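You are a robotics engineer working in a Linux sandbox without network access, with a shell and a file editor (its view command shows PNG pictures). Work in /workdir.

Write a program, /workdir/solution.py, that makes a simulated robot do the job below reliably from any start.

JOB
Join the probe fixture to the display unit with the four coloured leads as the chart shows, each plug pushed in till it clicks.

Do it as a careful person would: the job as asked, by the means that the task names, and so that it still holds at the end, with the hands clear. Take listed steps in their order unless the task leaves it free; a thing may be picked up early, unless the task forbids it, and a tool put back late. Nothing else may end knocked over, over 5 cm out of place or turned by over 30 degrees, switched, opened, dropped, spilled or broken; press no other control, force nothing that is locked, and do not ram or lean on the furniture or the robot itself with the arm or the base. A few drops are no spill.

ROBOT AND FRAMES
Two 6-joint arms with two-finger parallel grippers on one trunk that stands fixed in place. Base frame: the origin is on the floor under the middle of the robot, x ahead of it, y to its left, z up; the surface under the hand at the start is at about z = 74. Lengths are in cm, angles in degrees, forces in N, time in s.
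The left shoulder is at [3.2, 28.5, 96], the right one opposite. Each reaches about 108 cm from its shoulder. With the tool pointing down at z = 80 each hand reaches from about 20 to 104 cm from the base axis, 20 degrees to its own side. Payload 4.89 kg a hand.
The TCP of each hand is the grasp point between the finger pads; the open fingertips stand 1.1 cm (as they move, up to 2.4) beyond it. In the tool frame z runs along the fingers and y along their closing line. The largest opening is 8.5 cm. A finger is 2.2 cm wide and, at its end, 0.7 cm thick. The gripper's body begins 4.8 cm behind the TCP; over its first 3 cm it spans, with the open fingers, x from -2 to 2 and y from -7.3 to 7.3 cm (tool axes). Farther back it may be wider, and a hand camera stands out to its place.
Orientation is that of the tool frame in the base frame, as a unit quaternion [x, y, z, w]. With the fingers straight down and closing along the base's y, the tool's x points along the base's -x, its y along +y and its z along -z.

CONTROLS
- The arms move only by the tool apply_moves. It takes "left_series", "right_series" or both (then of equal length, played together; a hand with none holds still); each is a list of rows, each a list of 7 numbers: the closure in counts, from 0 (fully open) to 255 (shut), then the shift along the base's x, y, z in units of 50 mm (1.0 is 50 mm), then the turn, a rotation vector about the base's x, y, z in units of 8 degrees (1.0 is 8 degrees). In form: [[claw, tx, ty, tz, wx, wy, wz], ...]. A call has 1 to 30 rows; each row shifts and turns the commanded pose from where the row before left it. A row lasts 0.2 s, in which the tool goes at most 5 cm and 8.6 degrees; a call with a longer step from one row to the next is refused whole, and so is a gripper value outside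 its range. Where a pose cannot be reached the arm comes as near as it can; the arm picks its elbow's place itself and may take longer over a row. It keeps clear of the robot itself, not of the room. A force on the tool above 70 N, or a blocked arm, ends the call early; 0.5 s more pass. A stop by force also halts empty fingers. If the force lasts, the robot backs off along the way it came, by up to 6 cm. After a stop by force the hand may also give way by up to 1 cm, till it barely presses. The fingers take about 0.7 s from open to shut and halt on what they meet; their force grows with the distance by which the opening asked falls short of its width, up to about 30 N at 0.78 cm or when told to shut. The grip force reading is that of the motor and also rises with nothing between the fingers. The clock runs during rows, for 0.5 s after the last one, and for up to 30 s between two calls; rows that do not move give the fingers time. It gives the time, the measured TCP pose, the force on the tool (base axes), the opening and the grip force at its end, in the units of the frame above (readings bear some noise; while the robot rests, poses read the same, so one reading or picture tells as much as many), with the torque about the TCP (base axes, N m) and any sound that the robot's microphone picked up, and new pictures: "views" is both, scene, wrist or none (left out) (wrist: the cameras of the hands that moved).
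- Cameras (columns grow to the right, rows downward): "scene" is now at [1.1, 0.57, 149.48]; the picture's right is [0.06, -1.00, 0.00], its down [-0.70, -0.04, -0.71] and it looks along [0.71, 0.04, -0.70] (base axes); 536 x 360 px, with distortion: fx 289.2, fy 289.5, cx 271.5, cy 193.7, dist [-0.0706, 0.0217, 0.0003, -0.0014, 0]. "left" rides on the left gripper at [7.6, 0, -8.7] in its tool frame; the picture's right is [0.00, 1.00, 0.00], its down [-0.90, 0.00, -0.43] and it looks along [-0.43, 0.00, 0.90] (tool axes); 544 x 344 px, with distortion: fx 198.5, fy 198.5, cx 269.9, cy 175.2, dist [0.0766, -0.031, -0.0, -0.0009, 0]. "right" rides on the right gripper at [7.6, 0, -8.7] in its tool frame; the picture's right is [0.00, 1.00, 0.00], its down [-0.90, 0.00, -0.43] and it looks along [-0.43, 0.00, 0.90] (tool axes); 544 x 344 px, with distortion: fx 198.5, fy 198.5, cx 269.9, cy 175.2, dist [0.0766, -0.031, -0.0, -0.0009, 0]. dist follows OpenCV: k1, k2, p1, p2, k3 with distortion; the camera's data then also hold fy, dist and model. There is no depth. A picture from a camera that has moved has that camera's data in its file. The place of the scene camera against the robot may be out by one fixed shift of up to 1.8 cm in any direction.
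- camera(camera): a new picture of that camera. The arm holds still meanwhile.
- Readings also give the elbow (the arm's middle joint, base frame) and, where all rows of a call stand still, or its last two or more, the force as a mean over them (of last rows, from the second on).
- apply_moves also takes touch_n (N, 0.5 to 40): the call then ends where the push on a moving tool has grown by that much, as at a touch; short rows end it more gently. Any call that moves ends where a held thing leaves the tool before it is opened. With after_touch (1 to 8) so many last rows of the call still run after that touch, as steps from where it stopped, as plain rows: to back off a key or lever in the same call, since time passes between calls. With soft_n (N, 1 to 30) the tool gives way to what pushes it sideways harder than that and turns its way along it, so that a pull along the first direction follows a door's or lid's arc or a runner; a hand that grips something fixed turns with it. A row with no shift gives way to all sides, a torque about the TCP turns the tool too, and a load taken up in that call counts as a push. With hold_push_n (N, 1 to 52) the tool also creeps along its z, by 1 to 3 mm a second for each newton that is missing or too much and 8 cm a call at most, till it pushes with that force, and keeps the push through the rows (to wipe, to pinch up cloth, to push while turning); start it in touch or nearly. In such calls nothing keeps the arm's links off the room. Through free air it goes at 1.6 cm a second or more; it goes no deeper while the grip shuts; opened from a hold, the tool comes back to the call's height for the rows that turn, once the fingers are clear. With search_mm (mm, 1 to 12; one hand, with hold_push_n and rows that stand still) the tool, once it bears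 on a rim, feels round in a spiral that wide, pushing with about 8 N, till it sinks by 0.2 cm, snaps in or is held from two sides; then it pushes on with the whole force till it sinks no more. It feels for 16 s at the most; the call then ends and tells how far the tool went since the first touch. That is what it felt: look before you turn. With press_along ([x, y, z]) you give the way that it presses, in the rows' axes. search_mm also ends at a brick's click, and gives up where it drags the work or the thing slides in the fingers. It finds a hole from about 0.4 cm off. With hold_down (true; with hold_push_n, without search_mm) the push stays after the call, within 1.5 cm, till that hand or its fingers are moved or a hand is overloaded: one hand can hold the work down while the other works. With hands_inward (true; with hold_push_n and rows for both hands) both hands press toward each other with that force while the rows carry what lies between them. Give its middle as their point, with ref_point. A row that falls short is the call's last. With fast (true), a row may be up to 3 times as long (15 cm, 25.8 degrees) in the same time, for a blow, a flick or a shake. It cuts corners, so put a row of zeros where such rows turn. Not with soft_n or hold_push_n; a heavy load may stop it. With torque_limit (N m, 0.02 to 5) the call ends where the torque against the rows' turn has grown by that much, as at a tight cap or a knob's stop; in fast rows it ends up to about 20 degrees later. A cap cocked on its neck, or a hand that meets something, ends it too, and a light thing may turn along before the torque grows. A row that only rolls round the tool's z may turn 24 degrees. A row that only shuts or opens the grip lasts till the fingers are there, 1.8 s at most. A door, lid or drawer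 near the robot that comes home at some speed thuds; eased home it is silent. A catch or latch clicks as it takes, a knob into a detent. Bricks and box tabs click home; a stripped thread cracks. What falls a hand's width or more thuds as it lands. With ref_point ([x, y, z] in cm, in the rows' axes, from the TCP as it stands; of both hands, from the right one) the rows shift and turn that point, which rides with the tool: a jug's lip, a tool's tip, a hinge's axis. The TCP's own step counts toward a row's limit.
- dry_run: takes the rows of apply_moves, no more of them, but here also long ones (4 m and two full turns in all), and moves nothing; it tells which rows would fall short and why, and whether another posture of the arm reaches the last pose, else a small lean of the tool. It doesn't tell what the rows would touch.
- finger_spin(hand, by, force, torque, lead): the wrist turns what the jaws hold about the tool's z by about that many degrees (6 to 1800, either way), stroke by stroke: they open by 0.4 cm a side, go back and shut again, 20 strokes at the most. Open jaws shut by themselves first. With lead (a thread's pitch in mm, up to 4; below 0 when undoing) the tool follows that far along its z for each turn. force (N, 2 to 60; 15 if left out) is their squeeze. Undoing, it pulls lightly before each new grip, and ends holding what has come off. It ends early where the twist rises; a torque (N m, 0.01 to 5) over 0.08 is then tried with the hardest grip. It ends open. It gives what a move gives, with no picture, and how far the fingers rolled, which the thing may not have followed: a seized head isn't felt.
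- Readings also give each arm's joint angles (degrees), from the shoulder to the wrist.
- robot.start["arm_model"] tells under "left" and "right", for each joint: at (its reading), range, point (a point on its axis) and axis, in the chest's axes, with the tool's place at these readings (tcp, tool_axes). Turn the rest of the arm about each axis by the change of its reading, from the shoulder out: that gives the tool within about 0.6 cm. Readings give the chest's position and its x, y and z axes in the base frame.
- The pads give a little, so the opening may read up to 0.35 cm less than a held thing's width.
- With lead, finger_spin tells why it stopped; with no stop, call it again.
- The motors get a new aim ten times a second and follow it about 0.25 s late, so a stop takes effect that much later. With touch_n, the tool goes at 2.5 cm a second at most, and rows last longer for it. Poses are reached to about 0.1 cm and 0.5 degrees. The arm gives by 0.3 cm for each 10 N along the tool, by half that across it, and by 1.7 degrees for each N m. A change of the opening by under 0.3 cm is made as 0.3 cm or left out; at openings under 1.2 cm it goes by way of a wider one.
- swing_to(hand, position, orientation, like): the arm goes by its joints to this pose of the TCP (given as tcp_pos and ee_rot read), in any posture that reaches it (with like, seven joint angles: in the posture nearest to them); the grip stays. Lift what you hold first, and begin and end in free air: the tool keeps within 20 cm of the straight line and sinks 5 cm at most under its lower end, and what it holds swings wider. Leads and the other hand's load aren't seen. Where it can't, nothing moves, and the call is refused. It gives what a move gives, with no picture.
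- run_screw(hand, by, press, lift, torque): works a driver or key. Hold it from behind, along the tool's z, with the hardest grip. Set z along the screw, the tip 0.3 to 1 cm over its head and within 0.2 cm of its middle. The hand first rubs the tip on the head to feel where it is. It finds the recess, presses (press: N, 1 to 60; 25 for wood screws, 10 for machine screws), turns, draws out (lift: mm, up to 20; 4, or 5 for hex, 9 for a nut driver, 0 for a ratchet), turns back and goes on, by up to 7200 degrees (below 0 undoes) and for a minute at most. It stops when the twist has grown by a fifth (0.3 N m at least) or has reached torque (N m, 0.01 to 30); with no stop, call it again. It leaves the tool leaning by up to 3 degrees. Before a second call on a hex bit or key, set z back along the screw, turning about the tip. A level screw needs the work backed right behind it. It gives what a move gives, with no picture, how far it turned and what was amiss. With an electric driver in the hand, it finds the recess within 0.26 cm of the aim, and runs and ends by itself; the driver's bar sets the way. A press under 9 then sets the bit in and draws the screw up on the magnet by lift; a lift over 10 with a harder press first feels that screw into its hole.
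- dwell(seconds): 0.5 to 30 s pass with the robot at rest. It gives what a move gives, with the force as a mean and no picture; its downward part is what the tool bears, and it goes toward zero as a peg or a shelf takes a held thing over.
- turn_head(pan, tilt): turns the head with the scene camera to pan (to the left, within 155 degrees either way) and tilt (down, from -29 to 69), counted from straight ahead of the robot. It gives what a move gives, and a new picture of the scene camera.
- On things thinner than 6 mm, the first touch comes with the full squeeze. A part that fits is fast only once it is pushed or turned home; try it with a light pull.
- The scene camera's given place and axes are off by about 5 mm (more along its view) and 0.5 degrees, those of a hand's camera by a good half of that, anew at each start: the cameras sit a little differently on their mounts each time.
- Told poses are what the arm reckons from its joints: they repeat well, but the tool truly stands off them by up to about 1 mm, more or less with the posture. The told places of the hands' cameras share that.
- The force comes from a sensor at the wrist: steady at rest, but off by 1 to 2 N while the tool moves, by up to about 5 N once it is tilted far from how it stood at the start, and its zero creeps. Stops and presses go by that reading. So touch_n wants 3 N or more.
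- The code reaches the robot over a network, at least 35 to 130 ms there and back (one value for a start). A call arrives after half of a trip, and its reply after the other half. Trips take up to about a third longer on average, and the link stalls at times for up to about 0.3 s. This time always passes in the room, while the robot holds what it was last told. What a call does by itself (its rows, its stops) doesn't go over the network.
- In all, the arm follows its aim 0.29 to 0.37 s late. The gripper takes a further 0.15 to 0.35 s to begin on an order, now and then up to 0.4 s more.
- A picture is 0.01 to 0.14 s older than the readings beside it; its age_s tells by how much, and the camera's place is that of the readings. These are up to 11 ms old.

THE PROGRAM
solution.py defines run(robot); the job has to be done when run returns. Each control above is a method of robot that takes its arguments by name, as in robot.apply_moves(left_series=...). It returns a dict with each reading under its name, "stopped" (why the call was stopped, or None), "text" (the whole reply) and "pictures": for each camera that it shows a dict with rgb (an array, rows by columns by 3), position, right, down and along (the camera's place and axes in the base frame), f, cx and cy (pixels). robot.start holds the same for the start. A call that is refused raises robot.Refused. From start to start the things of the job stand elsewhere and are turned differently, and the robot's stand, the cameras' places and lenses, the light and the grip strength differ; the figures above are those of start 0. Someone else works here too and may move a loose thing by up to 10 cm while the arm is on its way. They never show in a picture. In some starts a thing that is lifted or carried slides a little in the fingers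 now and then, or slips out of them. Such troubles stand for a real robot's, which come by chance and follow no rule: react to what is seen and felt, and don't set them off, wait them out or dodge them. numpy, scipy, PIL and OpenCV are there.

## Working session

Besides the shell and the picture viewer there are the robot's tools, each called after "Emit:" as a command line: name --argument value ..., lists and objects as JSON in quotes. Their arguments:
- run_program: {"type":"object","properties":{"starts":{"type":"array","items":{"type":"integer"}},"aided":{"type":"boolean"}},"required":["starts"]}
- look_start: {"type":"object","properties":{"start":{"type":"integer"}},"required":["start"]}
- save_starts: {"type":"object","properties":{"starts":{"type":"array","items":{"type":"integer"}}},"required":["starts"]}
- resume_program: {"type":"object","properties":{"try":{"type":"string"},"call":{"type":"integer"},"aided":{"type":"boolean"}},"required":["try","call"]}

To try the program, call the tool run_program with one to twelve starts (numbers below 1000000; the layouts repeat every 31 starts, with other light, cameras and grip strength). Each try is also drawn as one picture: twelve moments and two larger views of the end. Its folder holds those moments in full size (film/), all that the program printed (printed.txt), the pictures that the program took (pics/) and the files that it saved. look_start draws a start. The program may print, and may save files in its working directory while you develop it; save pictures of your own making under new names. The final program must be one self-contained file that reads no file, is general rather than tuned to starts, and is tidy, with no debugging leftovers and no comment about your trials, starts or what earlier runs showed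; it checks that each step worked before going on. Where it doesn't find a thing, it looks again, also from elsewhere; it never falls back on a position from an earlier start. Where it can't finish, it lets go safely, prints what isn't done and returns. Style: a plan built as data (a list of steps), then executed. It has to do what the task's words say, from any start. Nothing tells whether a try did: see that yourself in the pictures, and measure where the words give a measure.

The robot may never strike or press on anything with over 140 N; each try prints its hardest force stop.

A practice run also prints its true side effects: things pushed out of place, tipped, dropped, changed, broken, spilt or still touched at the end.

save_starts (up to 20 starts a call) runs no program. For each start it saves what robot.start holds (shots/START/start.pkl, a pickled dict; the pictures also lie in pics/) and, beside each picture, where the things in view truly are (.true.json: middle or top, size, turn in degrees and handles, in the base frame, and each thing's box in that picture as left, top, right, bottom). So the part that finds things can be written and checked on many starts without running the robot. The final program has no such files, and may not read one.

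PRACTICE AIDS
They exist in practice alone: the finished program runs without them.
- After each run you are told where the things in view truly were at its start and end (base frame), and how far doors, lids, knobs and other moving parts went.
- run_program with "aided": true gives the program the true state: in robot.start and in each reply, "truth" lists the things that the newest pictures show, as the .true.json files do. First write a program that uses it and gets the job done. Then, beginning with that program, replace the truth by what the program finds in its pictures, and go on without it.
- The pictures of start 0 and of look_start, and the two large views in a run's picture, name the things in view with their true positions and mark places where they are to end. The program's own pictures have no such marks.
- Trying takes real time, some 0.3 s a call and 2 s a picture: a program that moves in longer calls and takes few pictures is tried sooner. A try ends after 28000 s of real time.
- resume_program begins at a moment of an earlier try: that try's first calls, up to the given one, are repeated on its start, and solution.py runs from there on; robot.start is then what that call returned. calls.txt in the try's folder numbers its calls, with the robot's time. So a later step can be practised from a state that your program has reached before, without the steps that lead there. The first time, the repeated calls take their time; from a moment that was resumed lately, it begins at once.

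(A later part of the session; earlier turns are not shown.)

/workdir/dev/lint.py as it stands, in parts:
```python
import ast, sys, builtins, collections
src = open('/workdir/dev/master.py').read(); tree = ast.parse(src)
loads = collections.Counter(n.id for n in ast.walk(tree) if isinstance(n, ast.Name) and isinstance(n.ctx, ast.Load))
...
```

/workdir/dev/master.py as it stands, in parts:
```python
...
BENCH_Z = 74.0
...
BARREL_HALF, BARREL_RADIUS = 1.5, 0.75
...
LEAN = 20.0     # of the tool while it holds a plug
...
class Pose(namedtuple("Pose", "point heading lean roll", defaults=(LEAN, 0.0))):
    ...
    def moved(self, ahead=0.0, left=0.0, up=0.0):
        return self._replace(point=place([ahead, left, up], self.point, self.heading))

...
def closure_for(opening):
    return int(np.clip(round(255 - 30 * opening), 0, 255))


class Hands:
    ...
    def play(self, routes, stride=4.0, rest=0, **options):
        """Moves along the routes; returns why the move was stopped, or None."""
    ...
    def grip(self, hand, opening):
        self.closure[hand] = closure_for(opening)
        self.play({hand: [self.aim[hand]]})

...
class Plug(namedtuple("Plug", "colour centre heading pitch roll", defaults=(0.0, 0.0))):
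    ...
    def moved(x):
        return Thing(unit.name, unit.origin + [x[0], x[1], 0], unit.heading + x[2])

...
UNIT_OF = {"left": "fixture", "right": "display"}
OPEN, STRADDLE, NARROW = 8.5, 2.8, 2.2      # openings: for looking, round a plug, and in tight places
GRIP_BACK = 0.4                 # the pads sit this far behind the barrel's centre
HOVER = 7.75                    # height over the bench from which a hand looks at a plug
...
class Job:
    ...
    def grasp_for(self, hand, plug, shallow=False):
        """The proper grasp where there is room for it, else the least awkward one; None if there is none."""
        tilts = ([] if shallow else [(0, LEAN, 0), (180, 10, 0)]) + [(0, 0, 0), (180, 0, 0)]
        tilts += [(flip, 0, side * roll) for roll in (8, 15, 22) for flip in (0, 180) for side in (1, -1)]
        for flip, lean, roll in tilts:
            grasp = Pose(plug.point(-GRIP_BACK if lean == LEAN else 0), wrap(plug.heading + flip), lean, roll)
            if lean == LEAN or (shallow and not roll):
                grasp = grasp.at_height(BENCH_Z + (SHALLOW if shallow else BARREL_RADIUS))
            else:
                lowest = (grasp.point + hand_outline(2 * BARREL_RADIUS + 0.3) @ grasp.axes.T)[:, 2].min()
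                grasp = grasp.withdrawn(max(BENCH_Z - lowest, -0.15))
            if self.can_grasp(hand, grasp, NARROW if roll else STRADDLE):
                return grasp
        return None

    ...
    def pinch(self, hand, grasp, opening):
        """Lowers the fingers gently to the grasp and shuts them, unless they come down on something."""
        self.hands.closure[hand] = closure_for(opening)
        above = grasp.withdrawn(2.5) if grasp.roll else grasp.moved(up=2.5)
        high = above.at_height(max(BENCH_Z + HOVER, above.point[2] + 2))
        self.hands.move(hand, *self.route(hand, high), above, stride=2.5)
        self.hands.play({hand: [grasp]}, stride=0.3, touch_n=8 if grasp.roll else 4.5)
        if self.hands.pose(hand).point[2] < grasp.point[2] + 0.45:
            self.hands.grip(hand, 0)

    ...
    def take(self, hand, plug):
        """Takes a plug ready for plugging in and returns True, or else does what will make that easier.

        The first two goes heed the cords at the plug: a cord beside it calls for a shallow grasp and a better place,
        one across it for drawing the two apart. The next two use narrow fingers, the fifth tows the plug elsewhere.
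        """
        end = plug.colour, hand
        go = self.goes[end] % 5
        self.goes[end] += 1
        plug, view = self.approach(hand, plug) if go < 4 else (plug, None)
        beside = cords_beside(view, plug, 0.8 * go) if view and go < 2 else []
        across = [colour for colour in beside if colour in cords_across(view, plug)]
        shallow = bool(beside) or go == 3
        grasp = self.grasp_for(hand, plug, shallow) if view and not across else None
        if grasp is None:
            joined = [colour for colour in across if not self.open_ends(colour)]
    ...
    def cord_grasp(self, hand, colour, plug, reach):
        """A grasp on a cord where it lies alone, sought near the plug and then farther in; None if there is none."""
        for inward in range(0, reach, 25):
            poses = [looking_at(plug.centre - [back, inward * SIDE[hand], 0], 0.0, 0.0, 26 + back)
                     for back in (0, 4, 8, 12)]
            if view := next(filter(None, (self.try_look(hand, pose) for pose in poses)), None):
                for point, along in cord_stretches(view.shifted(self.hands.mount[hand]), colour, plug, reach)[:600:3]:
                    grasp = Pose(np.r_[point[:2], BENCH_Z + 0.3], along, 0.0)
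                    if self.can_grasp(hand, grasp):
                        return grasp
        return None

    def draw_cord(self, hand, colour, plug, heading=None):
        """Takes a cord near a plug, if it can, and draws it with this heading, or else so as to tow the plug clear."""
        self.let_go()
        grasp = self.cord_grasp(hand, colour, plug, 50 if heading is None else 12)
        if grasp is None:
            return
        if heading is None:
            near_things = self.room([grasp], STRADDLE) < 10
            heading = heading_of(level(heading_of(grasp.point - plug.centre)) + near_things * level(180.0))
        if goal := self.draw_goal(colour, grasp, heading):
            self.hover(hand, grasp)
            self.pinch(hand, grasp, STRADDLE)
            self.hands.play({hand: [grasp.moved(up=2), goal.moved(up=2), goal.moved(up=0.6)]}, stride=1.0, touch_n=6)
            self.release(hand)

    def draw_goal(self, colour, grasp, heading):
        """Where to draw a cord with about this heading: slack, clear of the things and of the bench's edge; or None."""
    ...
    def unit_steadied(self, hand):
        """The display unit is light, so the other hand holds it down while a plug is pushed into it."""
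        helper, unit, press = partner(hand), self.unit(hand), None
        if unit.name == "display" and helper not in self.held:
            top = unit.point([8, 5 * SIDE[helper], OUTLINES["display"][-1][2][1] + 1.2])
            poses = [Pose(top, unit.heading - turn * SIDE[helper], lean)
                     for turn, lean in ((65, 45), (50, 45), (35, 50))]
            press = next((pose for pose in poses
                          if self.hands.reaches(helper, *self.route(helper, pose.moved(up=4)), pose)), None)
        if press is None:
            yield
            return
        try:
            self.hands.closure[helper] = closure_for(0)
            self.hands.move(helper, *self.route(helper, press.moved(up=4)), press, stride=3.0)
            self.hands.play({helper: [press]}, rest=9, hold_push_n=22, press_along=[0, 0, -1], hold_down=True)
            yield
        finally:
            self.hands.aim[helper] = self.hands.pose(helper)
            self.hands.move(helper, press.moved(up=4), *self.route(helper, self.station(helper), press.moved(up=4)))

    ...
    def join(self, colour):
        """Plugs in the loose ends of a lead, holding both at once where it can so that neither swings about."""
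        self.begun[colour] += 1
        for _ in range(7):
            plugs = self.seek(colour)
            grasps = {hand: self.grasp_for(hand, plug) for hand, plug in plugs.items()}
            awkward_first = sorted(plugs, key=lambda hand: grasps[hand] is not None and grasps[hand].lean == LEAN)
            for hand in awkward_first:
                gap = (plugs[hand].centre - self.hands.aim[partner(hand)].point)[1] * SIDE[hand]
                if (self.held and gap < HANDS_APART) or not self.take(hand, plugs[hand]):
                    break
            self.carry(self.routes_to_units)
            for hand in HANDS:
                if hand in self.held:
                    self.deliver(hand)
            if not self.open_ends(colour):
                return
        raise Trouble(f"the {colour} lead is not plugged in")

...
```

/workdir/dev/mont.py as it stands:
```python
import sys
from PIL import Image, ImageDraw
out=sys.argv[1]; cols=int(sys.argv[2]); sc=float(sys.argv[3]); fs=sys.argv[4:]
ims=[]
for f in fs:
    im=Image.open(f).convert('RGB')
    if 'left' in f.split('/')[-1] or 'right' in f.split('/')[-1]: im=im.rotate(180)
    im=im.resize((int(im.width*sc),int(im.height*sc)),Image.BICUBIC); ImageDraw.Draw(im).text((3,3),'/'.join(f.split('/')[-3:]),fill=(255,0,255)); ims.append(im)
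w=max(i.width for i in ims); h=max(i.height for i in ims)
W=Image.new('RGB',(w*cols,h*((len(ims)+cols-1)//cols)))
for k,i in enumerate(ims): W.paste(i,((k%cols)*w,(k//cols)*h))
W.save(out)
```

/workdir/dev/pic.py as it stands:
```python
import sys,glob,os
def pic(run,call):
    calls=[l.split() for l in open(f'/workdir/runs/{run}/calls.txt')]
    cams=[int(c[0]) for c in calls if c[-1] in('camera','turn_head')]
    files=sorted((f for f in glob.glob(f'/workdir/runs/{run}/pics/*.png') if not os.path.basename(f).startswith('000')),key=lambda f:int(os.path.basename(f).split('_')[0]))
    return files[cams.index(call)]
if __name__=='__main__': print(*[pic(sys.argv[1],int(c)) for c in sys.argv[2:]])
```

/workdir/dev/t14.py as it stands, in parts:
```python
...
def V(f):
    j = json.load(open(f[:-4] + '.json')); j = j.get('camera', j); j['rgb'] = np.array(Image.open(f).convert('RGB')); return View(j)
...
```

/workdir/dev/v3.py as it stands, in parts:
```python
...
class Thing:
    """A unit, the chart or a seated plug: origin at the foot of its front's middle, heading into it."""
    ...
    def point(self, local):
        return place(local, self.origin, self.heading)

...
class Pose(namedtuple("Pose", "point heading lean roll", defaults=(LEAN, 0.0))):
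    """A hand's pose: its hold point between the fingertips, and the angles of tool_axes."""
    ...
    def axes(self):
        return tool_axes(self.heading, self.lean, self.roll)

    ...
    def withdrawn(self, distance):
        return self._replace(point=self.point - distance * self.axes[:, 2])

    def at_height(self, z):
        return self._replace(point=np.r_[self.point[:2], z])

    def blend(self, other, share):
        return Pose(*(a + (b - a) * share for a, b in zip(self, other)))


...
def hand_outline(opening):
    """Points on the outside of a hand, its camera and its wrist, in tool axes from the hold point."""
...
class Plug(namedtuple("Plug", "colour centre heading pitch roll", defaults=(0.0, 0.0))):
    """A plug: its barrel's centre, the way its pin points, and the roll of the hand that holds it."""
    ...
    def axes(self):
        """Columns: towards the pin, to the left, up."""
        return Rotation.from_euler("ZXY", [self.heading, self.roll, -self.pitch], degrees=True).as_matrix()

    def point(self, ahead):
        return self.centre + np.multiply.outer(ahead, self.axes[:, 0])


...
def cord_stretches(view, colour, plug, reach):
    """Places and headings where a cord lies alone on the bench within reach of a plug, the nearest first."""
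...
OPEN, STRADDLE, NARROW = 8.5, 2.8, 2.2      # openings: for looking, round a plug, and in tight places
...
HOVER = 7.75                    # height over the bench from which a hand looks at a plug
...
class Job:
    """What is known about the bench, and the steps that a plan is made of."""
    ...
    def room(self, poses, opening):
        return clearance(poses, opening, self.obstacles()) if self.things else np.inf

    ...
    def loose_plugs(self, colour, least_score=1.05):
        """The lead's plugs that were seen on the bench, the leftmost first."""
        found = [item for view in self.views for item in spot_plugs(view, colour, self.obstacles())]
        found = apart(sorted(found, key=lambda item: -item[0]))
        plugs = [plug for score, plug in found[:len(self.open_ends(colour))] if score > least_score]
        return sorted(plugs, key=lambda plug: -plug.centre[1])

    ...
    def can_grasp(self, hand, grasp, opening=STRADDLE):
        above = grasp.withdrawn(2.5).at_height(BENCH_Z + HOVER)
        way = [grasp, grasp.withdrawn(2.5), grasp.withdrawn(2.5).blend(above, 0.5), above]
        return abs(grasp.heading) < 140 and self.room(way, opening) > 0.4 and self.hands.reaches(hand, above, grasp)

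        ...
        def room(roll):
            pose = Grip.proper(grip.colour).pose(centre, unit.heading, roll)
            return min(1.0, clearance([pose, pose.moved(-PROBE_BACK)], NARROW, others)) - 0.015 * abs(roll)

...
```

View /workdir/runs/026_start135/film.png

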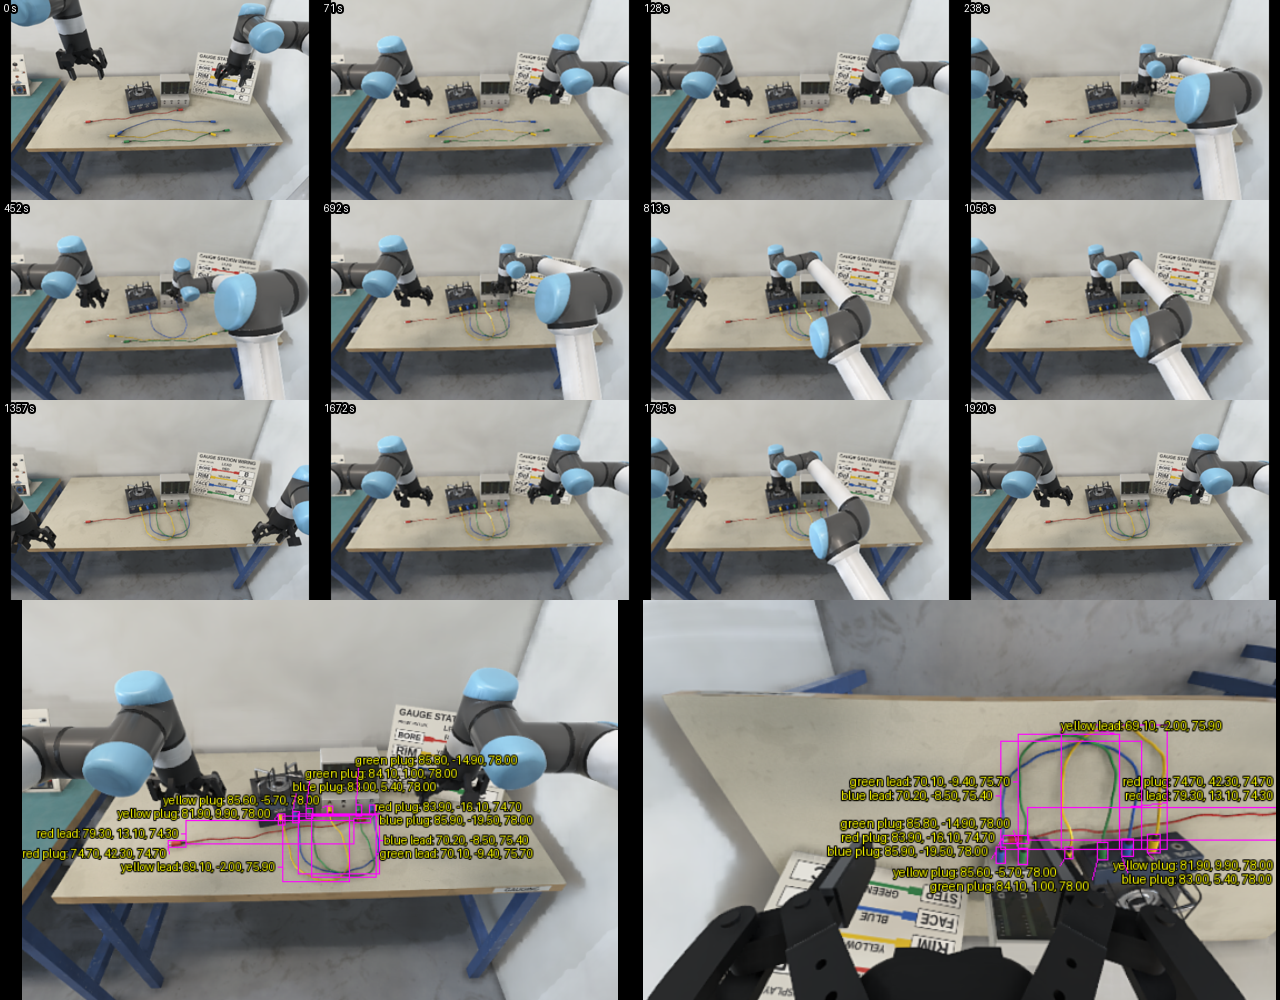

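```bash
cd /workdir; sed -n 36,135p runs/026_start135/calls.txt | awk '{printf "%s:%s ", $1, substr($4,1,3)}'; echo; cat dev/t14.py | head -40; ls runs/026_start135/pics | sed -n 1,80p | tr '\n' ' '; grep -E "take|pinch|draw|tow" runs/015_start11/log.txt 2>/dev/null| head -12 | cut -c1-170
```

```text
36:cam 37:dry 38:app 39:cam 40:app 41:dry 42:app 43:cam 44:app 45:cam 46:cam 47:app 48:cam 49:cam 50:dry 51:dry 52:app 53:cam 54:dry 55:app 56:app 57:cam 58:dry 59:dry 60:dry 61:dry 62:dry 63:dry 64:dry 65:dry 66:dry 67:dry 68:dry 69:dry 70:dry 71:dry 72:dry 73:dry 74:dry 75:dry 76:dry 77:dry 78:dry 79:dry 80:dry 81:dry 82:dry 83:dry 84:dry 85:dry 86:dry 87:dry 88:app 89:cam 90:cam 91:dry 92:dry 93:app 94:cam 95:dry 96:app 97:app 98:cam 99:dry 100:dry 101:dry 102:dry 103:dry 104:dry 105:dry 106:dry 107:dry 108:dry 109:dry 110:dry 111:dry 112:dry 113:dry 114:dry 115:dry 116:dry 117:dry 118:dry 119:dry 120:dry 121:dry 122:dry 123:dry 124:dry 125:dry 126:app 127:cam 128:cam 129:dry 130:dry 131:app 132:cam 133:dry 134:app 135:app 
import sys, json, glob, os, numpy as np
sys.path.insert(0, '/workdir/dev')
from master import *
from PIL import Image
def V(f):
    j = json.load(open(f[:-4] + '.json')); j = j.get('camera', j); j['rgb'] = np.array(Image.open(f).convert('RGB')); return View(j)
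if __name__ == '__main__':
  for d in sorted(glob.glob('/workdir/runs/019*') + glob.glob('/workdir/runs/021*') + glob.glob('/workdir/runs/018*')):
    ls = sorted(glob.glob(d + '/pics/05[0-6]_left.png'))[-1]; rs = sorted(glob.glob(d + '/pics/05[0-6]_right.png'))[-1]
    vs = [V(ls), V(rs)]
    y0 = (vs[0].position[1] + vs[1].position[1]) / 2
    out = []
    for y in (-45, -25, 0, 25, 45):
        xs = np.arange(30, 100, 0.5); m = edge_margin(vs, np.c_[xs, np.full(len(xs), y0 + y), np.full(len(xs), 74)])
        out.append('%4.1f/%4.1f' % (xs[np.argmax(m > 0)], m.max()))
    print(os.path.basename(d), *out)
000_left.json 000_left.png 000_right.json 000_right.png 000_scene.json 000_scene.png 002_scene.json 002_scene.png 005_left.json 005_left.png 009_left.json 009_left.png 012_left.json 012_left.png 015_left.json 015_left.png 019_left.json 019_left.png 022_left.json 022_left.png 027_right.json 027_right.png 030_right.json 030_right.png 034_right.json 034_right.png 037_right.json 037_right.png 040_right.json 040_right.png 044_right.json 044_right.png 049_right.json 049_right.png 051_left.json 051_left.png 052_right.json 052_right.png 054_left.json 054_left.png 055_right.json 055_right.png 060_right.json 060_right.png 064_right.json 064_right.png 098_left.json 098_left.png 099_right.json 099_right.png 1001_left.json 1001_left.png 1012_right.json 1012_right.png 1018_right.json 1018_right.png 1031_left.json 1031_left.png 1032_right.json 1032_right.png 1037_left.json 1037_left.png 103_right.json 103_right.png 1044_right.json 1044_right.png 1052_left.json 1052_left.png 1055_left.json 1055_left.png 1066_right.json 1066_right.png 1073_right.json 1073_right.png 1085_left.json 1085_left.png 1086_right.json 1086_right.png 108_right.json 108_right.png  52.5 #58 pinch right False Pose([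 83.79 -16.13  74.83] h-83.2 l0.0 r22.0) [ 0.05  0.04 -0.02] 1.39 [ 1.8 -1.  -0.7]
 76.2 #74 pinch left False Pose([75.28 40.01 74.75] h98.5 l20.0 r0.0) [-0.01  0.03  0.01] 1.39 [-1.4 -1.7  0.7]
 85.2 #81 pinch right False Pose([ 77.68 -17.76  74.75] h-82.1 l20.0 r0.0) [-0.03  0.01  0.  ] 1.39 [ 0.5 -0.2  0. ]
172.7 #123 pinch left False Pose([64.81 20.04 74.75] h85.2 l20.0 r0.0) [ 0.02 -0.01  0.15] 1.39 [-2.7 -1.8  4.2]
182.2 #130 pinch right False Pose([ 72.43 -36.32  74.75] h-98.8 l20.0 r0.0) [ 0.03 -0.05 -0.01] 1.39 [ 0.   0.3 -0.3]
266.1 #172 pinch left False Pose([58.93 16.12 74.75] h96.5 l20.0 r0.0) [-0.05 -0.04  0.02] 1.49 [-1.3 -1.4  0.8]
275.9 #179 pinch right False Pose([ 65.15 -41.16  74.75] h-83.6 l20.0 r0.0) [-0.01 -0.    0.04] 1.49 [ 0.5  0.  -0.9]
360.7 #221 pinch left False Pose([63.65 25.47 74.75] h86.9 l20.0 r0.0) [ 0.03 -0.05  0.07] 1.39 [-1.1 -1.7 -0.2]
369.9 #228 pinch right False Pose([ 63.29 -32.31  74.75] h-85.7 l20.0 r0.0) [ 0.05 -0.09  0.06] 1.39 [ 0.6 -0.1 -0.6]
```

```bash
cd /workdir; python dev/mont.py v/s135.png 3 1.1 $(python dev/pic.py 026_start135 48 49 53 57 89 90); cat > /tmp/t.py <<'EOF'
import pickle,glob
print(glob.glob('/workdir/shots/*')[:40])
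EOF
python /tmp/t.py; ls dev
```

```text
['/workdir/shots/3', '/workdir/shots/8', '/workdir/shots/5', '/workdir/shots/9', '/workdir/shots/2', '/workdir/shots/11', '/workdir/shots/13', '/workdir/shots/6', '/workdir/shots/14', '/workdir/shots/7', '/workdir/shots/0', '/workdir/shots/10', '/workdir/shots/15', '/workdir/shots/12', '/workdir/shots/4', '/workdir/shots/1']
__pycache__
base.py
build.sh
dbg.py
edit1.py
ends.sh
ex1.py
ex2.py
ex3.py
ex4.py
ex5.py
ex6.py
ex7.py
ex8.py
ex9.py
final_v1.py
layouts.pkl
lib.py
lint.py
master.py
mont.py
odd.sh
old
p1_geom.py
p2_units.py
p3_motion.py
p4_plugs.py
p5_chart.py
p6_job.py
p7_plan.py
pic.py
show.sh
stripped.py
t1.py
t10.py
t11.py
t12.py
t13.py
t14.py
t15.py
t16.py
t17.py
t2.py
t3.py
t4.py
t5.py
t6.py
t7.py
t8.py
t9.py
tidy.py
tools.py
trace.py
v2.py
v3.py
verify.sh
```

View /workdir/v/s135.png

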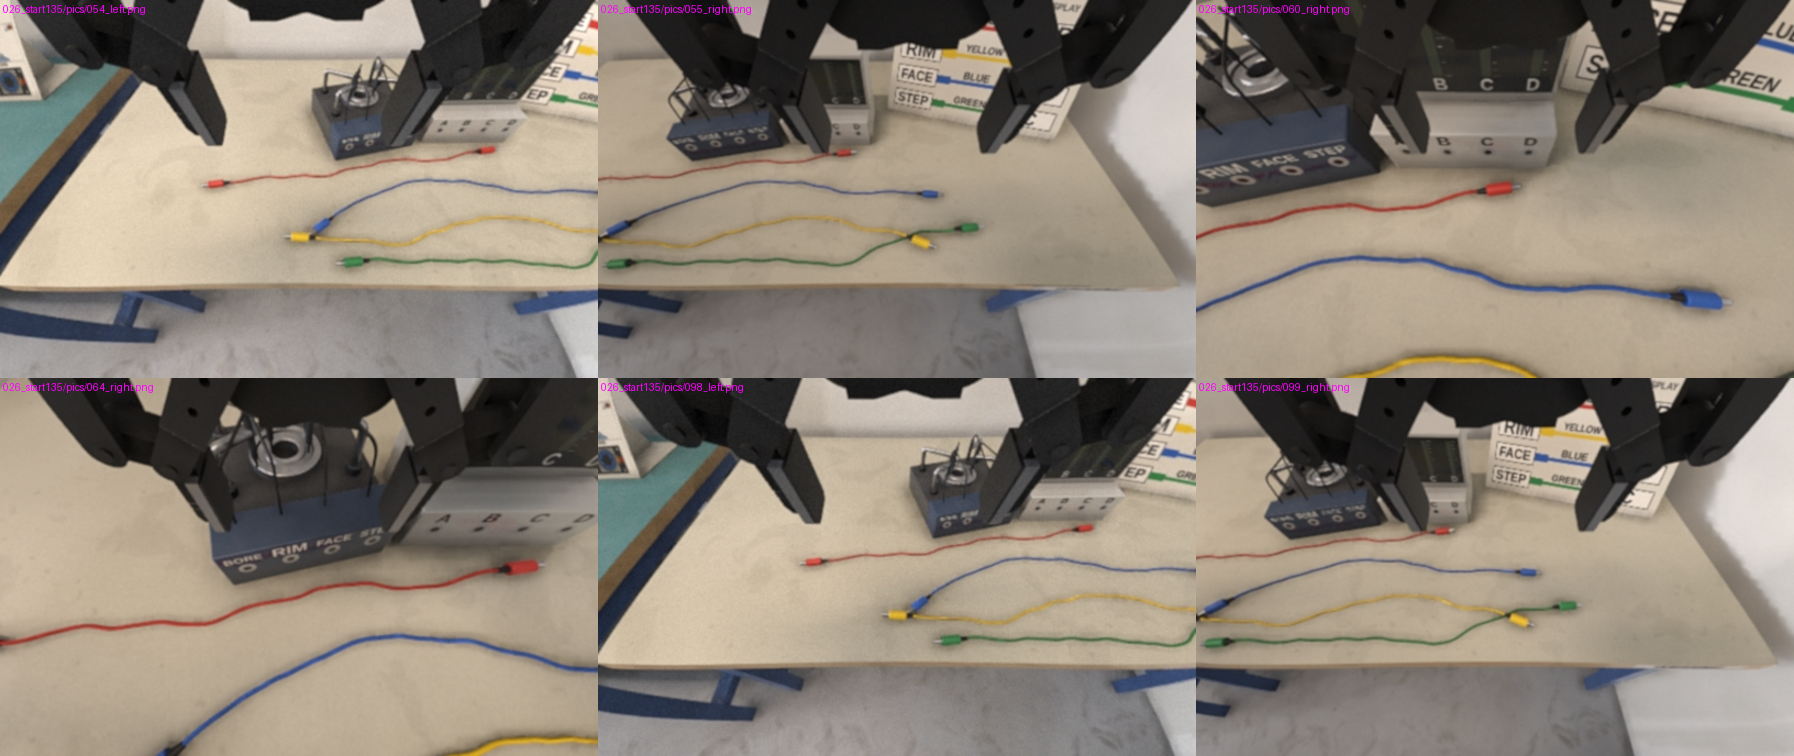

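```bash
cd /workdir/dev; cat > t18.py <<'EOF'
from t14 import *
from pic import pic
import pickle
class R:
    start = pickle.load(open('/workdir/shots/11/start.pkl','rb'))
job = Job(R()); job.hands.reaches = lambda *a: True
job.things = {'display': Thing('display',[87.1,-12.6,74],0), 'fixture': Thing('fixture',[83.9,8.0,74],14)}
R_='026_start135'
job.views=[V(pic(R_,48)),V(pic(R_,49))]
plugs=job.loose_plugs('red'); print(plugs)
for plug in (plugs[1], Plug('red',np.array([83.9,-16.1,74.75]),-81), Plug('red',np.array([84.2,-16.1,74.75]),-81)):
    for roll in (15,22):
        g=Pose(plug.point(0),plug.heading,0,roll)
        low=(g.point+hand_outline(1.8)@g.axes.T)[:,2].min(); g=g.withdrawn(max(74-low,-0.15))
        above=g.withdrawn(2.5).at_height(74+HOVER)
        print(np.round(plug.centre,2),roll,[round(job.room([p],NARROW),2) for p in (g,g.withdrawn(2.5),g.withdrawn(2.5).blend(above,.5),above)])
plug=plugs[1]
for c in (53,57):
    st=cord_stretches(V(pic(R_,c)),'red',plug,50)[:600:3]
    ok=[(p,a) for p,a in st if job.can_grasp('right',Pose(np.r_[p[:2],74.3],a,0.0))]
    print(c,len(st),len(ok),[np.round(p[:2],1).tolist() for p,a in ok[:40:6]])
    print('  first', [(np.round(p[:2],1).tolist(),a) for p,a in st[:60:6]])
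EOF
python t18.py
```

```text
[Plug(colour='red', centre=array([74.91666667, 42.08333333, 74.75      ]), heading=np.float64(97.0), pitch=0.0, roll=0.0), Plug(colour='red', centre=array([ 84.2       , -16.91666667,  74.75      ]), heading=np.float64(-80.0), pitch=0.0, roll=0.0)]
[ 84.2  -16.92  74.75] 15 [np.float64(-0.43), np.float64(1.12), np.float64(1.12), np.float64(2.01)]
[ 84.2  -16.92  74.75] 22 [np.float64(0.28), np.float64(1.61), np.float64(1.61), np.float64(2.45)]
[ 83.9  -16.1   74.75] 15 [np.float64(-0.11), np.float64(1.43), np.float64(1.43), np.float64(2.26)]
[ 83.9  -16.1   74.75] 22 [np.float64(0.6), np.float64(1.92), np.float64(1.93), np.float64(2.71)]
[ 84.2  -16.1   74.75] 15 [np.float64(-0.41), np.float64(1.13), np.float64(1.13), np.float64(2.03)]
[ 84.2  -16.1   74.75] 22 [np.float64(0.3), np.float64(1.62), np.float64(1.63), np.float64(2.47)]
53 59 3 [[81.4, -3.9]]
  first [([83.2, -11.7], np.float64(-70.0)), ([82.4, -9.7], np.float64(-70.0)), ([82.0, -7.9], np.float64(-80.0)), ([81.4, -3.7], np.float64(-90.0)), ([81.8, -0.1], np.float64(80.0)), ([81.8, 0.3], np.float64(80.0)), ([81.6, 3.1], np.float64(-80.0)), ([81.2, 5.9], np.float64(-70.0)), ([80.0, 10.1], np.float64(-80.0)), ([79.4, 12.1], np.float64(-80.0))]
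57 98 29 [[81.4, -3.3], [77.4, 20.7], [77.4, 22.1], [77.4, 24.9], [77.0, 28.7]]
  first [([83.4, -12.3], np.float64(-80.0)), ([82.4, -9.3], np.float64(-70.0)), ([83.0, -10.3], np.float64(-70.0)), ([81.6, -5.5], np.float64(-90.0)), ([81.4, -3.5], np.float64(-80.0)), ([81.8, 0.1], np.float64(80.0)), ([81.8, 2.3], np.float64(-80.0)), ([81.8, 3.1], np.float64(-90.0)), ([80.6, 8.3], np.float64(-70.0)), ([79.6, 11.9], np.float64(-80.0))]
```

```bash
cd /workdir; python - <<'EOF'
s=open('dev/master.py').read()
def rep(a,b):
    global s
    assert s.count(a)==1,(s.count(a),a)
    s=s.replace(a,b)
rep('''        """A grasp on a cord where it lies alone, sought near the plug and then farther in; None if there is none."""
''','''        """A grasp on a cord where it lies alone, sought near the plug and then farther in; None if there is none.

        Where the plug's own cord runs too close along a unit's front, it is a leaning pose behind it, for raking.
        """
''')
rep('''                    if self.can_grasp(hand, grasp):
                        return grasp
        return None
''','''                    if colour == plug.colour and abs(along) > 45 and self.room([grasp], STRADDLE) < 0.5:
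                        rake = Pose(np.r_[point[:2], BENCH_Z + BARREL_RADIUS], along - 90 * np.sign(along)).moved(1.6)
                        if self.can_grasp(hand, rake, SHUT):
                            return rake
                    elif self.can_grasp(hand, grasp):
                        return grasp
        return None
''')
rep('''        """Takes a cord near a plug, if it can, and draws it with this heading, or else so as to tow the plug clear."""
''','''        """Draws a cord near a plug with this heading, or else tows or rakes the plug clear by it, if it can."""
''')
rep('''        if heading is None:
            near_things =''','''        raking = grasp.lean == LEAN
        if raking:
            heading = grasp.heading + 180
        elif heading is None:
            near_things =''')
rep('''            self.pinch(hand, grasp, STRADDLE)
            self.hands.play({hand: [grasp.moved(up=2), goal.moved(up=2), goal.moved(up=0.6)]}, stride=1.0, touch_n=6)
''','''            self.pinch(hand, grasp, SHUT if raking else STRADDLE)
            way = [goal] if raking else [grasp.moved(up=2), goal.moved(up=2), goal.moved(up=0.6)]
            self.hands.play({hand: way}, stride=1.0, touch_n=6)
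''')
rep('''OPEN, STRADDLE, NARROW = 8.5, 2.8, 2.2      # openings: for looking, round a plug, and in tight places
''','''OPEN, STRADDLE, NARROW, SHUT = 8.5, 2.8, 2.2, 0.0       # openings: for looking, round a plug, in tight places, none
GOES = 5                        # different ways of getting at a plug
''')
rep("go = self.goes[end] % 5","go = self.goes[end] % GOES")
rep("self.hands.grip(hand, 0)","self.hands.grip(hand, SHUT)")
rep("closure_for(0)","closure_for(SHUT)")
rep('''        """Plugs in the loose ends of a lead, holding both at once where it can so that neither swings about."""
''','''        """Plugs in the loose ends of a lead, holding both at once where it can so that neither swings about.

        An end that has resisted every go waits till the other is in, which lays its cord anew.
        """
''')
rep('''            for hand in awkward_first:
''','''            for hand in [hand for hand in awkward_first if self.goes[colour, hand] < GOES] or awkward_first:
''')
open('dev/master.py','w').write(s)
EOF
python dev/lint.py; awk 'length>120{print FILENAME": "FNR}' dev/master.py; cat dev/master.py dev/trace.py > solution.py; python -c "import solution"
cd dev; cat >> t18.py <<'EOF'
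print('---')
job.try_look=lambda h,p: V(pic(R_,53))
g=job.cord_grasp('right','red',plug,50); print(g, job.room([g],0.0), job.draw_goal('red',g,g.heading+180))
print('lowest',(g.point+hand_outline(0)@g.axes.T)[:,2].min())
EOF
python t18.py | sed -n '/---/,$p'
```

```text
unused top ['run']
---
Pose(point=array([ 84.70350819, -11.16943444,  74.75      ]), heading=np.float64(20.0), lean=20.0, roll=0.0) 1.075448052127797 Pose(point=array([ 79.06535247, -13.2215553 ,  74.75      ]), heading=np.float64(20.0), lean=20.0, roll=0.0)
lowest 74.10126698231385
```

Emit:
run_program --starts '[135,11]'

```text
start 135: the program ran to its end; ended at 460 s after 273 calls; force stops 0; side effects: none; picture: runs/027_start135/film.png
truly, at the start (base frame, cm): red lead middle [79.3, 13.1, 74.3]; red plug middle [74.7, 42.3, 74.7], turned 9.0 degrees; red plug middle [83.9, -16.1, 74.7], turned 10.0 degrees; yellow lead middle [64.8, -4.0, 74.3]; yellow plug middle [63.3, 25.1, 74.7], turned -3.0 degrees; yellow plug middle [62.5, -32.7, 74.7], turned -22.0 degrees; blue lead middle [73.4, -5.9, 74.3]; blue plug middle [65.4, 21.2, 74.7], turned 38.0 degrees; blue plug middle [72.5, -35.1, 74.7], turned 176.0 degrees; green lead middle [60.7, -12.8, 74.3]; green plug middle [59.1, 16.6, 74.7], turned -174.0 degrees; green plug middle [65.2, -41.6, 74.7], turned 7.0 degrees
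truly, at the end (base frame, cm): red lead middle [69.8, -3.0, 75.8]; red plug middle [80.7, 14.4, 78.0], turned 103.0 degrees; red plug middle [85.6, -10.4, 78.0], turned 93.0 degrees; yellow lead middle [69.1, -2.0, 75.8]; yellow plug middle [81.9, 9.9, 78.0], turned 101.0 degrees; yellow plug middle [85.6, -5.7, 78.0], turned 93.0 degrees; blue lead middle [70.4, -7.1, 75.5]; blue plug middle [83.0, 5.5, 78.0], turned -74.0 degrees; blue plug middle [85.8, -19.5, 78.0], turned -92.0 degrees; green lead middle [70.0, -9.1, 75.8]; green plug middle [84.1, 1.0, 78.0], turned 90.0 degrees; green plug middle [85.7, -15.0, 78.0], turned 101.0 degrees
All four leads are plugged in as the chart shows.

start 11: the program ran to its end; ended at 458 s after 265 calls; force stops 0; side effects: none; picture: runs/027_start11/film.png
truly, at the start (base frame, cm): red lead middle [79.3, 13.1, 74.3]; red plug middle [74.7, 42.3, 74.7], turned 9.0 degrees; red plug middle [83.9, -16.1, 74.7], turned 10.0 degrees; yellow lead middle [64.8, -4.0, 74.3]; yellow plug middle [63.3, 25.1, 74.7], turned -3.0 degrees; yellow plug middle [62.5, -32.7, 74.7], turned -22.0 degrees; blue lead middle [73.4, -5.9, 74.3]; blue plug middle [65.4, 21.2, 74.7], turned 38.0 degrees; blue plug middle [72.5, -35.1, 74.7], turned 176.0 degrees; green lead middle [60.7, -12.8, 74.3]; green plug middle [59.1, 16.6, 74.7], turned -174.0 degrees; green plug middle [65.2, -41.6, 74.7], turned 7.0 degrees
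truly, at the end (base frame, cm): red lead middle [69.6, -2.6, 75.8]; red plug middle [80.7, 14.4, 78.0], turned 103.0 degrees; red plug middle [85.6, -10.3, 78.0], turned 92.0 degrees; yellow lead middle [69.5, -2.5, 75.9]; yellow plug middle [81.9, 9.9, 78.0], turned 103.0 degrees; yellow plug middle [85.6, -5.7, 78.0], turned 92.0 degrees; blue lead middle [70.4, -6.9, 75.6]; blue plug middle [83.0, 5.5, 78.0], turned -74.0 degrees; blue plug middle [85.7, -19.5, 78.0], turned -91.0 degrees; green lead middle [70.2, -10.3, 75.9]; green plug middle [84.1, 1.0, 78.0], turned 87.0 degrees; green plug middle [85.7, -14.9, 78.0], turned 91.0 degrees
All four leads are plugged in as the chart shows.
```

```bash
cd /workdir; cp dev/v3.py solution.py; for r in 027_start135 027_start11; do sed -n 2,14p runs/$r/log.txt | cut -c1-190; grep camera runs/$r/calls.txt | awk '$1+0>47 && $1+0<90{printf "%s ",$1}'; echo; done
```

```text
 42.9 #49 seek . red -> {left: Plug(red [74.7 42.4] h97), right: Plug(red [ 83.9 -16.1] h-80)}
 46.7 #54 cords_beside . Plug(red [ 84. -16.] h-84) 0.00 -> []
 52.4 #58 pinch . right Pose([ 83.97 -16.03  74.83] h-84 l0 r22) 2.20 -> None opening 1.40 dz 0.02
 52.4 #58 free_spot . right -0.23 -> Pose([ 77.98 -17.95  74.94] h-84 l-0 r0)
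 63.1 #62 take . right Plug(red [ 83.9 -16.1] h-80) -> False
 66.5 #65 seek . red -> {left: Plug(red [75.4 40.8] h94), right: Plug(red [ 78.  -18.2] h-83)}
 70.5 #70 cords_beside . Plug(red [75.5 40.5] h99) 0.00 -> []
 76.1 #74 pinch . left Pose([75.52 40.15 74.75] h99 l20 r0) 2.80 -> None opening 1.40 dz 0.03
 76.1 #74 take . left Plug(red [75.4 40.8] h94) -> True
 79.3 #77 cords_beside . Plug(red [ 78.1 -18. ] h-83) 0.00 -> []
 84.9 #81 pinch . right Pose([ 78.03 -17.6   74.75] h-83 l20 r0) 2.80 -> None opening 1.40 dz -0.08
 84.9 #81 take . right Plug(red [ 78.  -18.2] h-83) -> True
120.2 #92    | heard: snap
48 49 54 64 65 70 77 84 87 
 42.2 #49 seek . red -> {left: Plug(red [74.6 42.2] h94), right: Plug(red [ 83.6 -16.3] h-83)}
 46.3 #54 cords_beside . Plug(red [ 83.8 -16.1] h-83) 0.00 -> []
 52.2 #58 pinch . right Pose([ 83.82 -16.11  74.83] h-83 l0 r22) 2.20 -> None opening 1.39 dz -0.01
 52.2 #58 free_spot . right 0.16 -> Pose([ 77.76 -18.11  74.94] h-83 l-0 r0)
 63.3 #62 take . right Plug(red [ 83.6 -16.3] h-83) -> False
 66.4 #65 seek . red -> {left: Plug(red [75.1 40.6] h97), right: Plug(red [ 77.4 -18.4] h-83)}
 70.6 #70 cords_beside . Plug(red [75.3 40.4] h98) 0.00 -> []
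 76.5 #74 pinch . left Pose([75.31 40.   74.75] h98 l20 r0) 2.80 -> None opening 1.39 dz 0.06
 76.5 #74 take . left Plug(red [75.1 40.6] h97) -> True
 79.7 #77 cords_beside . Plug(red [ 77.7 -18.1] h-82) 0.00 -> []
 85.5 #81 pinch . right Pose([ 77.6  -17.74  74.75] h-82 l20 r0) 2.80 -> None opening 1.39 dz -0.10
 85.5 #81 take . right Plug(red [ 77.4 -18.4] h-83) -> True
117.4 #91    | heard: snap
48 49 54 64 65 70 77 84 87 
```

```bash
cd /workdir; sed 's/for roll in (8, 15, 22) for flip/for roll in () for flip/' dev/master.py > /tmp/forced.py; diff /tmp/forced.py dev/master.py | wc -l; cat /tmp/forced.py dev/trace.py > solution.py; python -c "import solution"
```

```text
4
```

Emit:
run_program --starts '[135,136,132,138]'

```text
start 135: the program ran to its end; ended at 446 s after 272 calls; force stops 0; side effects: none; picture: runs/028_start135/film.png
truly, at the start (base frame, cm): red lead middle [79.3, 13.1, 74.3]; red plug middle [74.7, 42.3, 74.7], turned 9.0 degrees; red plug middle [83.9, -16.1, 74.7], turned 10.0 degrees; yellow lead middle [64.8, -4.0, 74.3]; yellow plug middle [63.3, 25.1, 74.7], turned -3.0 degrees; yellow plug middle [62.5, -32.7, 74.7], turned -22.0 degrees; blue lead middle [73.4, -5.9, 74.3]; blue plug middle [65.4, 21.2, 74.7], turned 38.0 degrees; blue plug middle [72.5, -35.1, 74.7], turned 176.0 degrees; green lead middle [60.7, -12.8, 74.3]; green plug middle [59.1, 16.6, 74.7], turned -174.0 degrees; green plug middle [65.2, -41.6, 74.7], turned 7.0 degrees
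truly, at the end (base frame, cm): red lead middle [70.5, -3.6, 75.6]; red plug middle [80.7, 14.4, 78.0], turned -74.0 degrees; red plug middle [85.6, -10.3, 78.0], turned -91.0 degrees; yellow lead middle [69.1, -2.2, 76.0]; yellow plug middle [81.9, 9.9, 78.0], turned 102.0 degrees; yellow plug middle [85.6, -5.7, 78.0], turned 92.0 degrees; blue lead middle [70.3, -7.7, 75.3]; blue plug middle [83.0, 5.5, 78.0], turned -75.0 degrees; blue plug middle [85.7, -19.5, 78.0], turned -92.0 degrees; green lead middle [70.0, -9.2, 75.8]; green plug middle [84.1, 1.0, 78.0], turned 102.0 degrees; green plug middle [85.7, -14.9, 78.0], turned 93.0 degrees
All four leads are plugged in as the chart shows.

start 136: the program ran to its end; ended at 494 s after 296 calls; force stops 0; side effects: none; picture: runs/028_start136/film.png
truly, at the start (base frame, cm): red lead middle [78.2, 21.2, 74.3]; red plug middle [73.4, 50.4, 74.7], turned 9.0 degrees; red plug middle [82.8, -7.9, 74.7], turned -173.0 degrees; yellow lead middle [60.5, 6.7, 74.3]; yellow plug middle [62.1, 36.2, 74.7], turned -2.0 degrees; yellow plug middle [59.2, -22.8, 74.7], turned -3.0 degrees; blue lead middle [76.1, 1.0, 74.4]; blue plug middle [78.8, 30.4, 74.7], turned 178.0 degrees; blue plug middle [74.2, -28.5, 74.7], turned -4.0 degrees; green lead middle [68.5, 9.7, 74.3]; green plug middle [69.2, 39.3, 74.7], turned 178.0 degrees; green plug middle [67.8, -19.8, 74.7], turned -1.0 degrees
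truly, at the end (base frame, cm): red lead middle [76.3, 11.9, 75.5]; red plug middle [91.9, 26.8, 78.0], turned -85.0 degrees; red plug middle [85.5, -0.2, 78.0], turned -92.0 degrees; yellow lead middle [74.1, 14.7, 75.7]; yellow plug middle [92.2, 22.2, 78.0], turned -63.0 degrees; yellow plug middle [85.5, 4.4, 78.0], turned 101.0 degrees; blue lead middle [75.2, 4.2, 75.8]; blue plug middle [92.5, 17.6, 78.0], turned 91.0 degrees; blue plug middle [85.5, -9.4, 78.0], turned 93.0 degrees; green lead middle [74.2, 4.3, 75.8]; green plug middle [92.8, 13.0, 78.0], turned -81.0 degrees; green plug middle [85.6, -4.8, 78.0], turned 93.0 degrees; display unit middle [93.5, -2.5, 83.2], turned -90.0 degrees
All four leads are plugged in as the chart shows.

start 132: the program ran to its end; ended at 463 s after 284 calls; force stops 0; side effects: none; picture: runs/028_start132/film.png
truly, at the start (base frame, cm): red lead middle [59.8, -6.0, 74.3]; red plug middle [55.1, 23.1, 74.7], turned 9.0 degrees; red plug middle [64.5, -35.1, 74.7], turned 10.0 degrees; yellow lead middle [48.9, -2.8, 74.3]; yellow plug middle [44.9, 26.5, 74.7], turned 8.0 degrees; yellow plug middle [53.0, -32.0, 74.7], turned 8.0 degrees; blue lead middle [67.4, 8.2, 74.3]; blue plug middle [71.2, 37.3, 74.7], turned 172.0 degrees; blue plug middle [71.1, -20.1, 74.7], turned 26.0 degrees; green lead middle [50.2, 10.1, 74.3]; green plug middle [47.3, 39.5, 74.7], turned -175.0 degrees; green plug middle [53.3, -19.3, 74.7], turned 6.0 degrees; display unit middle [78.5, -7.5, 83.2], turned -90.0 degrees
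truly, at the end (base frame, cm): red lead middle [60.1, 10.0, 75.5]; red plug middle [76.4, 24.7, 78.0], turned -98.0 degrees; red plug middle [70.6, -5.2, 78.0], turned -130.0 degrees; yellow lead middle [58.5, 11.6, 75.8]; yellow plug middle [75.5, 20.2, 77.9], turned -66.0 degrees; yellow plug middle [70.6, -0.6, 78.0], turned 93.0 degrees; blue lead middle [59.5, 2.6, 75.5]; blue plug middle [74.6, 15.6, 78.0], turned 78.0 degrees; blue plug middle [70.6, -14.4, 78.0], turned 92.0 degrees; green lead middle [57.7, 2.9, 75.7]; green plug middle [73.7, 11.1, 78.0], turned -99.0 degrees; green plug middle [70.6, -9.8, 78.0], turned -151.0 degrees; display unit middle [78.6, -7.5, 83.2], turned -90.0 degrees
All four leads are plugged in as the chart shows.

start 138: the program ran to its end; ended at 471 s after 275 calls; force stops 0; side effects: none; picture: runs/028_start138/film.png
truly, at the start (base frame, cm): red lead middle [73.6, 15.9, 74.3]; red plug middle [78.7, 44.8, 74.7], turned -16.0 degrees; red plug middle [71.5, -13.6, 74.7], turned 177.0 degrees; yellow lead middle [65.0, 6.6, 74.3]; yellow plug middle [62.7, 36.1, 74.7], turned 5.0 degrees; yellow plug middle [67.6, -22.8, 74.7], turned 5.0 degrees; blue lead middle [81.7, 15.7, 74.3]; blue plug middle [81.8, 45.2, 74.7], turned -180.0 degrees; blue plug middle [82.3, -13.9, 74.7], turned 0.0 degrees; green lead middle [71.5, 25.7, 74.3]; green plug middle [76.0, 54.9, 74.7], turned 171.0 degrees; green plug middle [67.2, -3.6, 74.7], turned -6.0 degrees
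truly, at the end (base frame, cm): red lead middle [71.1, 14.7, 75.8]; red plug middle [84.3, 31.9, 78.0], turned -68.0 degrees; red plug middle [85.6, 4.8, 78.0], turned -91.0 degrees; yellow lead middle [70.9, 15.4, 76.0]; yellow plug middle [85.9, 27.6, 78.0], turned -41.0 degrees; yellow plug middle [85.6, 9.4, 78.0], turned 128.0 degrees; blue lead middle [72.6, 8.9, 75.6]; blue plug middle [87.6, 23.3, 78.0], turned 110.0 degrees; blue plug middle [85.7, -4.4, 78.0], turned 92.0 degrees; green lead middle [72.6, 11.1, 75.9]; green plug middle [89.2, 19.0, 78.0], turned 110.0 degrees; green plug middle [85.7, 0.2, 78.0], turned 91.0 degrees; display unit middle [93.6, 2.5, 83.2], turned -90.0 degrees
All four leads are plugged in as the chart shows.
```

```bash
cd /workdir; cp dev/master.py solution.py; for r in runs/028_*; do echo == $r; grep -E -A4 "cord_grasp" $r/log.txt | grep -v "draw_cord" | cut -c1-170; done; grep camera runs/028_start135/calls.txt | awk '$1+0>47 && $1+0<90{printf "%s ",$1}'; grep camera runs/028_start136/calls.txt | awk '$1+0>47 && $1+0<110{printf "%s ",$1}'
```

```text
== runs/028_start132
137.6 #104 cord_grasp . right blue Plug(blue [ 71.1 -20.1] h-63) 50 -> Pose([ 69.9  -13.92  74.75] h30 l20 r0)
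137.6 #104 draw_goal . blue Pose([ 69.9  -13.92  74.75] h30 l20 r0) 210.00 -> Pose([ 64.71 -16.92  74.75] h30 l20 r0)
145.4 #108 pinch . right Pose([ 69.9  -13.92  74.75] h30 l20 r0) 0.00 -> None opening 0.00 dz -0.02
151.6 #111 take . right Plug(blue [ 71.1 -20.1] h-63) -> False
== runs/028_start135
 44.8 #54 cord_grasp . right red Plug(red [ 84.1 -16.2] h-80) 50 -> Pose([ 84.79 -10.42  74.75] h20 l20 r0)
 44.8 #54 draw_goal . red Pose([ 84.79 -10.42  74.75] h20 l20 r0) 200.00 -> Pose([ 79.15 -12.47  74.75] h20 l20 r0)
 52.9 #58 pinch . right Pose([ 84.79 -10.42  74.75] h20 l20 r0) 0.00 -> None opening 0.00 dz 0.05
 58.7 #61 take . right Plug(red [ 84.1 -16.2] h-80) -> False
== runs/028_start136
 44.9 #54 cord_grasp . right red Plug(red [82.9 -7.9] h-80) 50 -> Pose([83.62 -2.34 74.75] h20 l20 r0)
 44.9 #54 draw_goal . red Pose([83.62 -2.34 74.75] h20 l20 r0) 200.00 -> Pose([77.98 -4.39 74.75] h20 l20 r0)
 53.0 #58 pinch . right Pose([83.62 -2.34 74.75] h20 l20 r0) 0.00 -> None opening 0.00 dz -0.05
 59.1 #61 take . right Plug(red [82.9 -7.9] h-80) -> False
== runs/028_start138
48 49 53 63 64 69 76 83 86 48 49 53 63 64 69 76 88 89 94 101 108 
```

```bash
cd /workdir; grep camera runs/028_start132/calls.txt | awk '$1+0>100 && $1+0<130{printf "%s ",$1}'; python dev/mont.py v/rake.png 3 1.0 $(python dev/pic.py 028_start135 49 64 76) $(python dev/pic.py 028_start136 49 64 76); sed -n 7,22p runs/028_start136/log.txt | cut -c1-170
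```

```text
103 113 114 119 126  59.1 #61 take . right Plug(red [82.9 -7.9] h-80) -> False
 61.5 #64 seek . red -> {left: Plug(red [73.3 49.4] h97), right: Plug(red [76.1 -9.1] h-93)}
 65.7 #69 cords_beside . Plug(red [73.3 49.4] h101) 0.00 -> []
 71.6 #73 pinch . left Pose([73.36 48.96 74.75] h101 l20 r0) 2.80 -> None opening 1.40 dz -0.00
 71.6 #73 take . left Plug(red [73.3 49.4] h97) -> True
 75.2 #76 cords_beside . Plug(red [76.1 -9.1] h-90) 0.80 -> [blue]
 84.3 #82 pinch . right Pose([76.08 -9.09 74.78] h-90 l0 r0) 2.20 -> None opening 1.40 dz -0.02
 84.3 #82 free_spot . right -0.23 -> Pose([78.07 -9.12 74.87] h-90 l0 r0)
 93.9 #86 take . right Plug(red [76.1 -9.1] h-93) -> False
 97.7 #89 seek . red -> {left: Plug(red [73.2 49.3] h100), right: Plug(red [78.1 -9.3] h-90)}
102.0 #94 cords_beside . Plug(red [73.3 49.2] h101) 0.00 -> []
107.7 #98 pinch . left Pose([73.42 48.8  74.75] h101 l20 r0) 2.80 -> None opening 1.40 dz -0.05
107.7 #98 take . left Plug(red [73.2 49.3] h100) -> True
116.8 #105 pinch . right Pose([78.15 -8.88 74.75] h-89 l20 r0) 2.20 -> None opening 1.48 dz -0.07
116.8 #105 take . right Plug(red [78.1 -9.3] h-90) -> True
148.8 #115    | heard: snap
```

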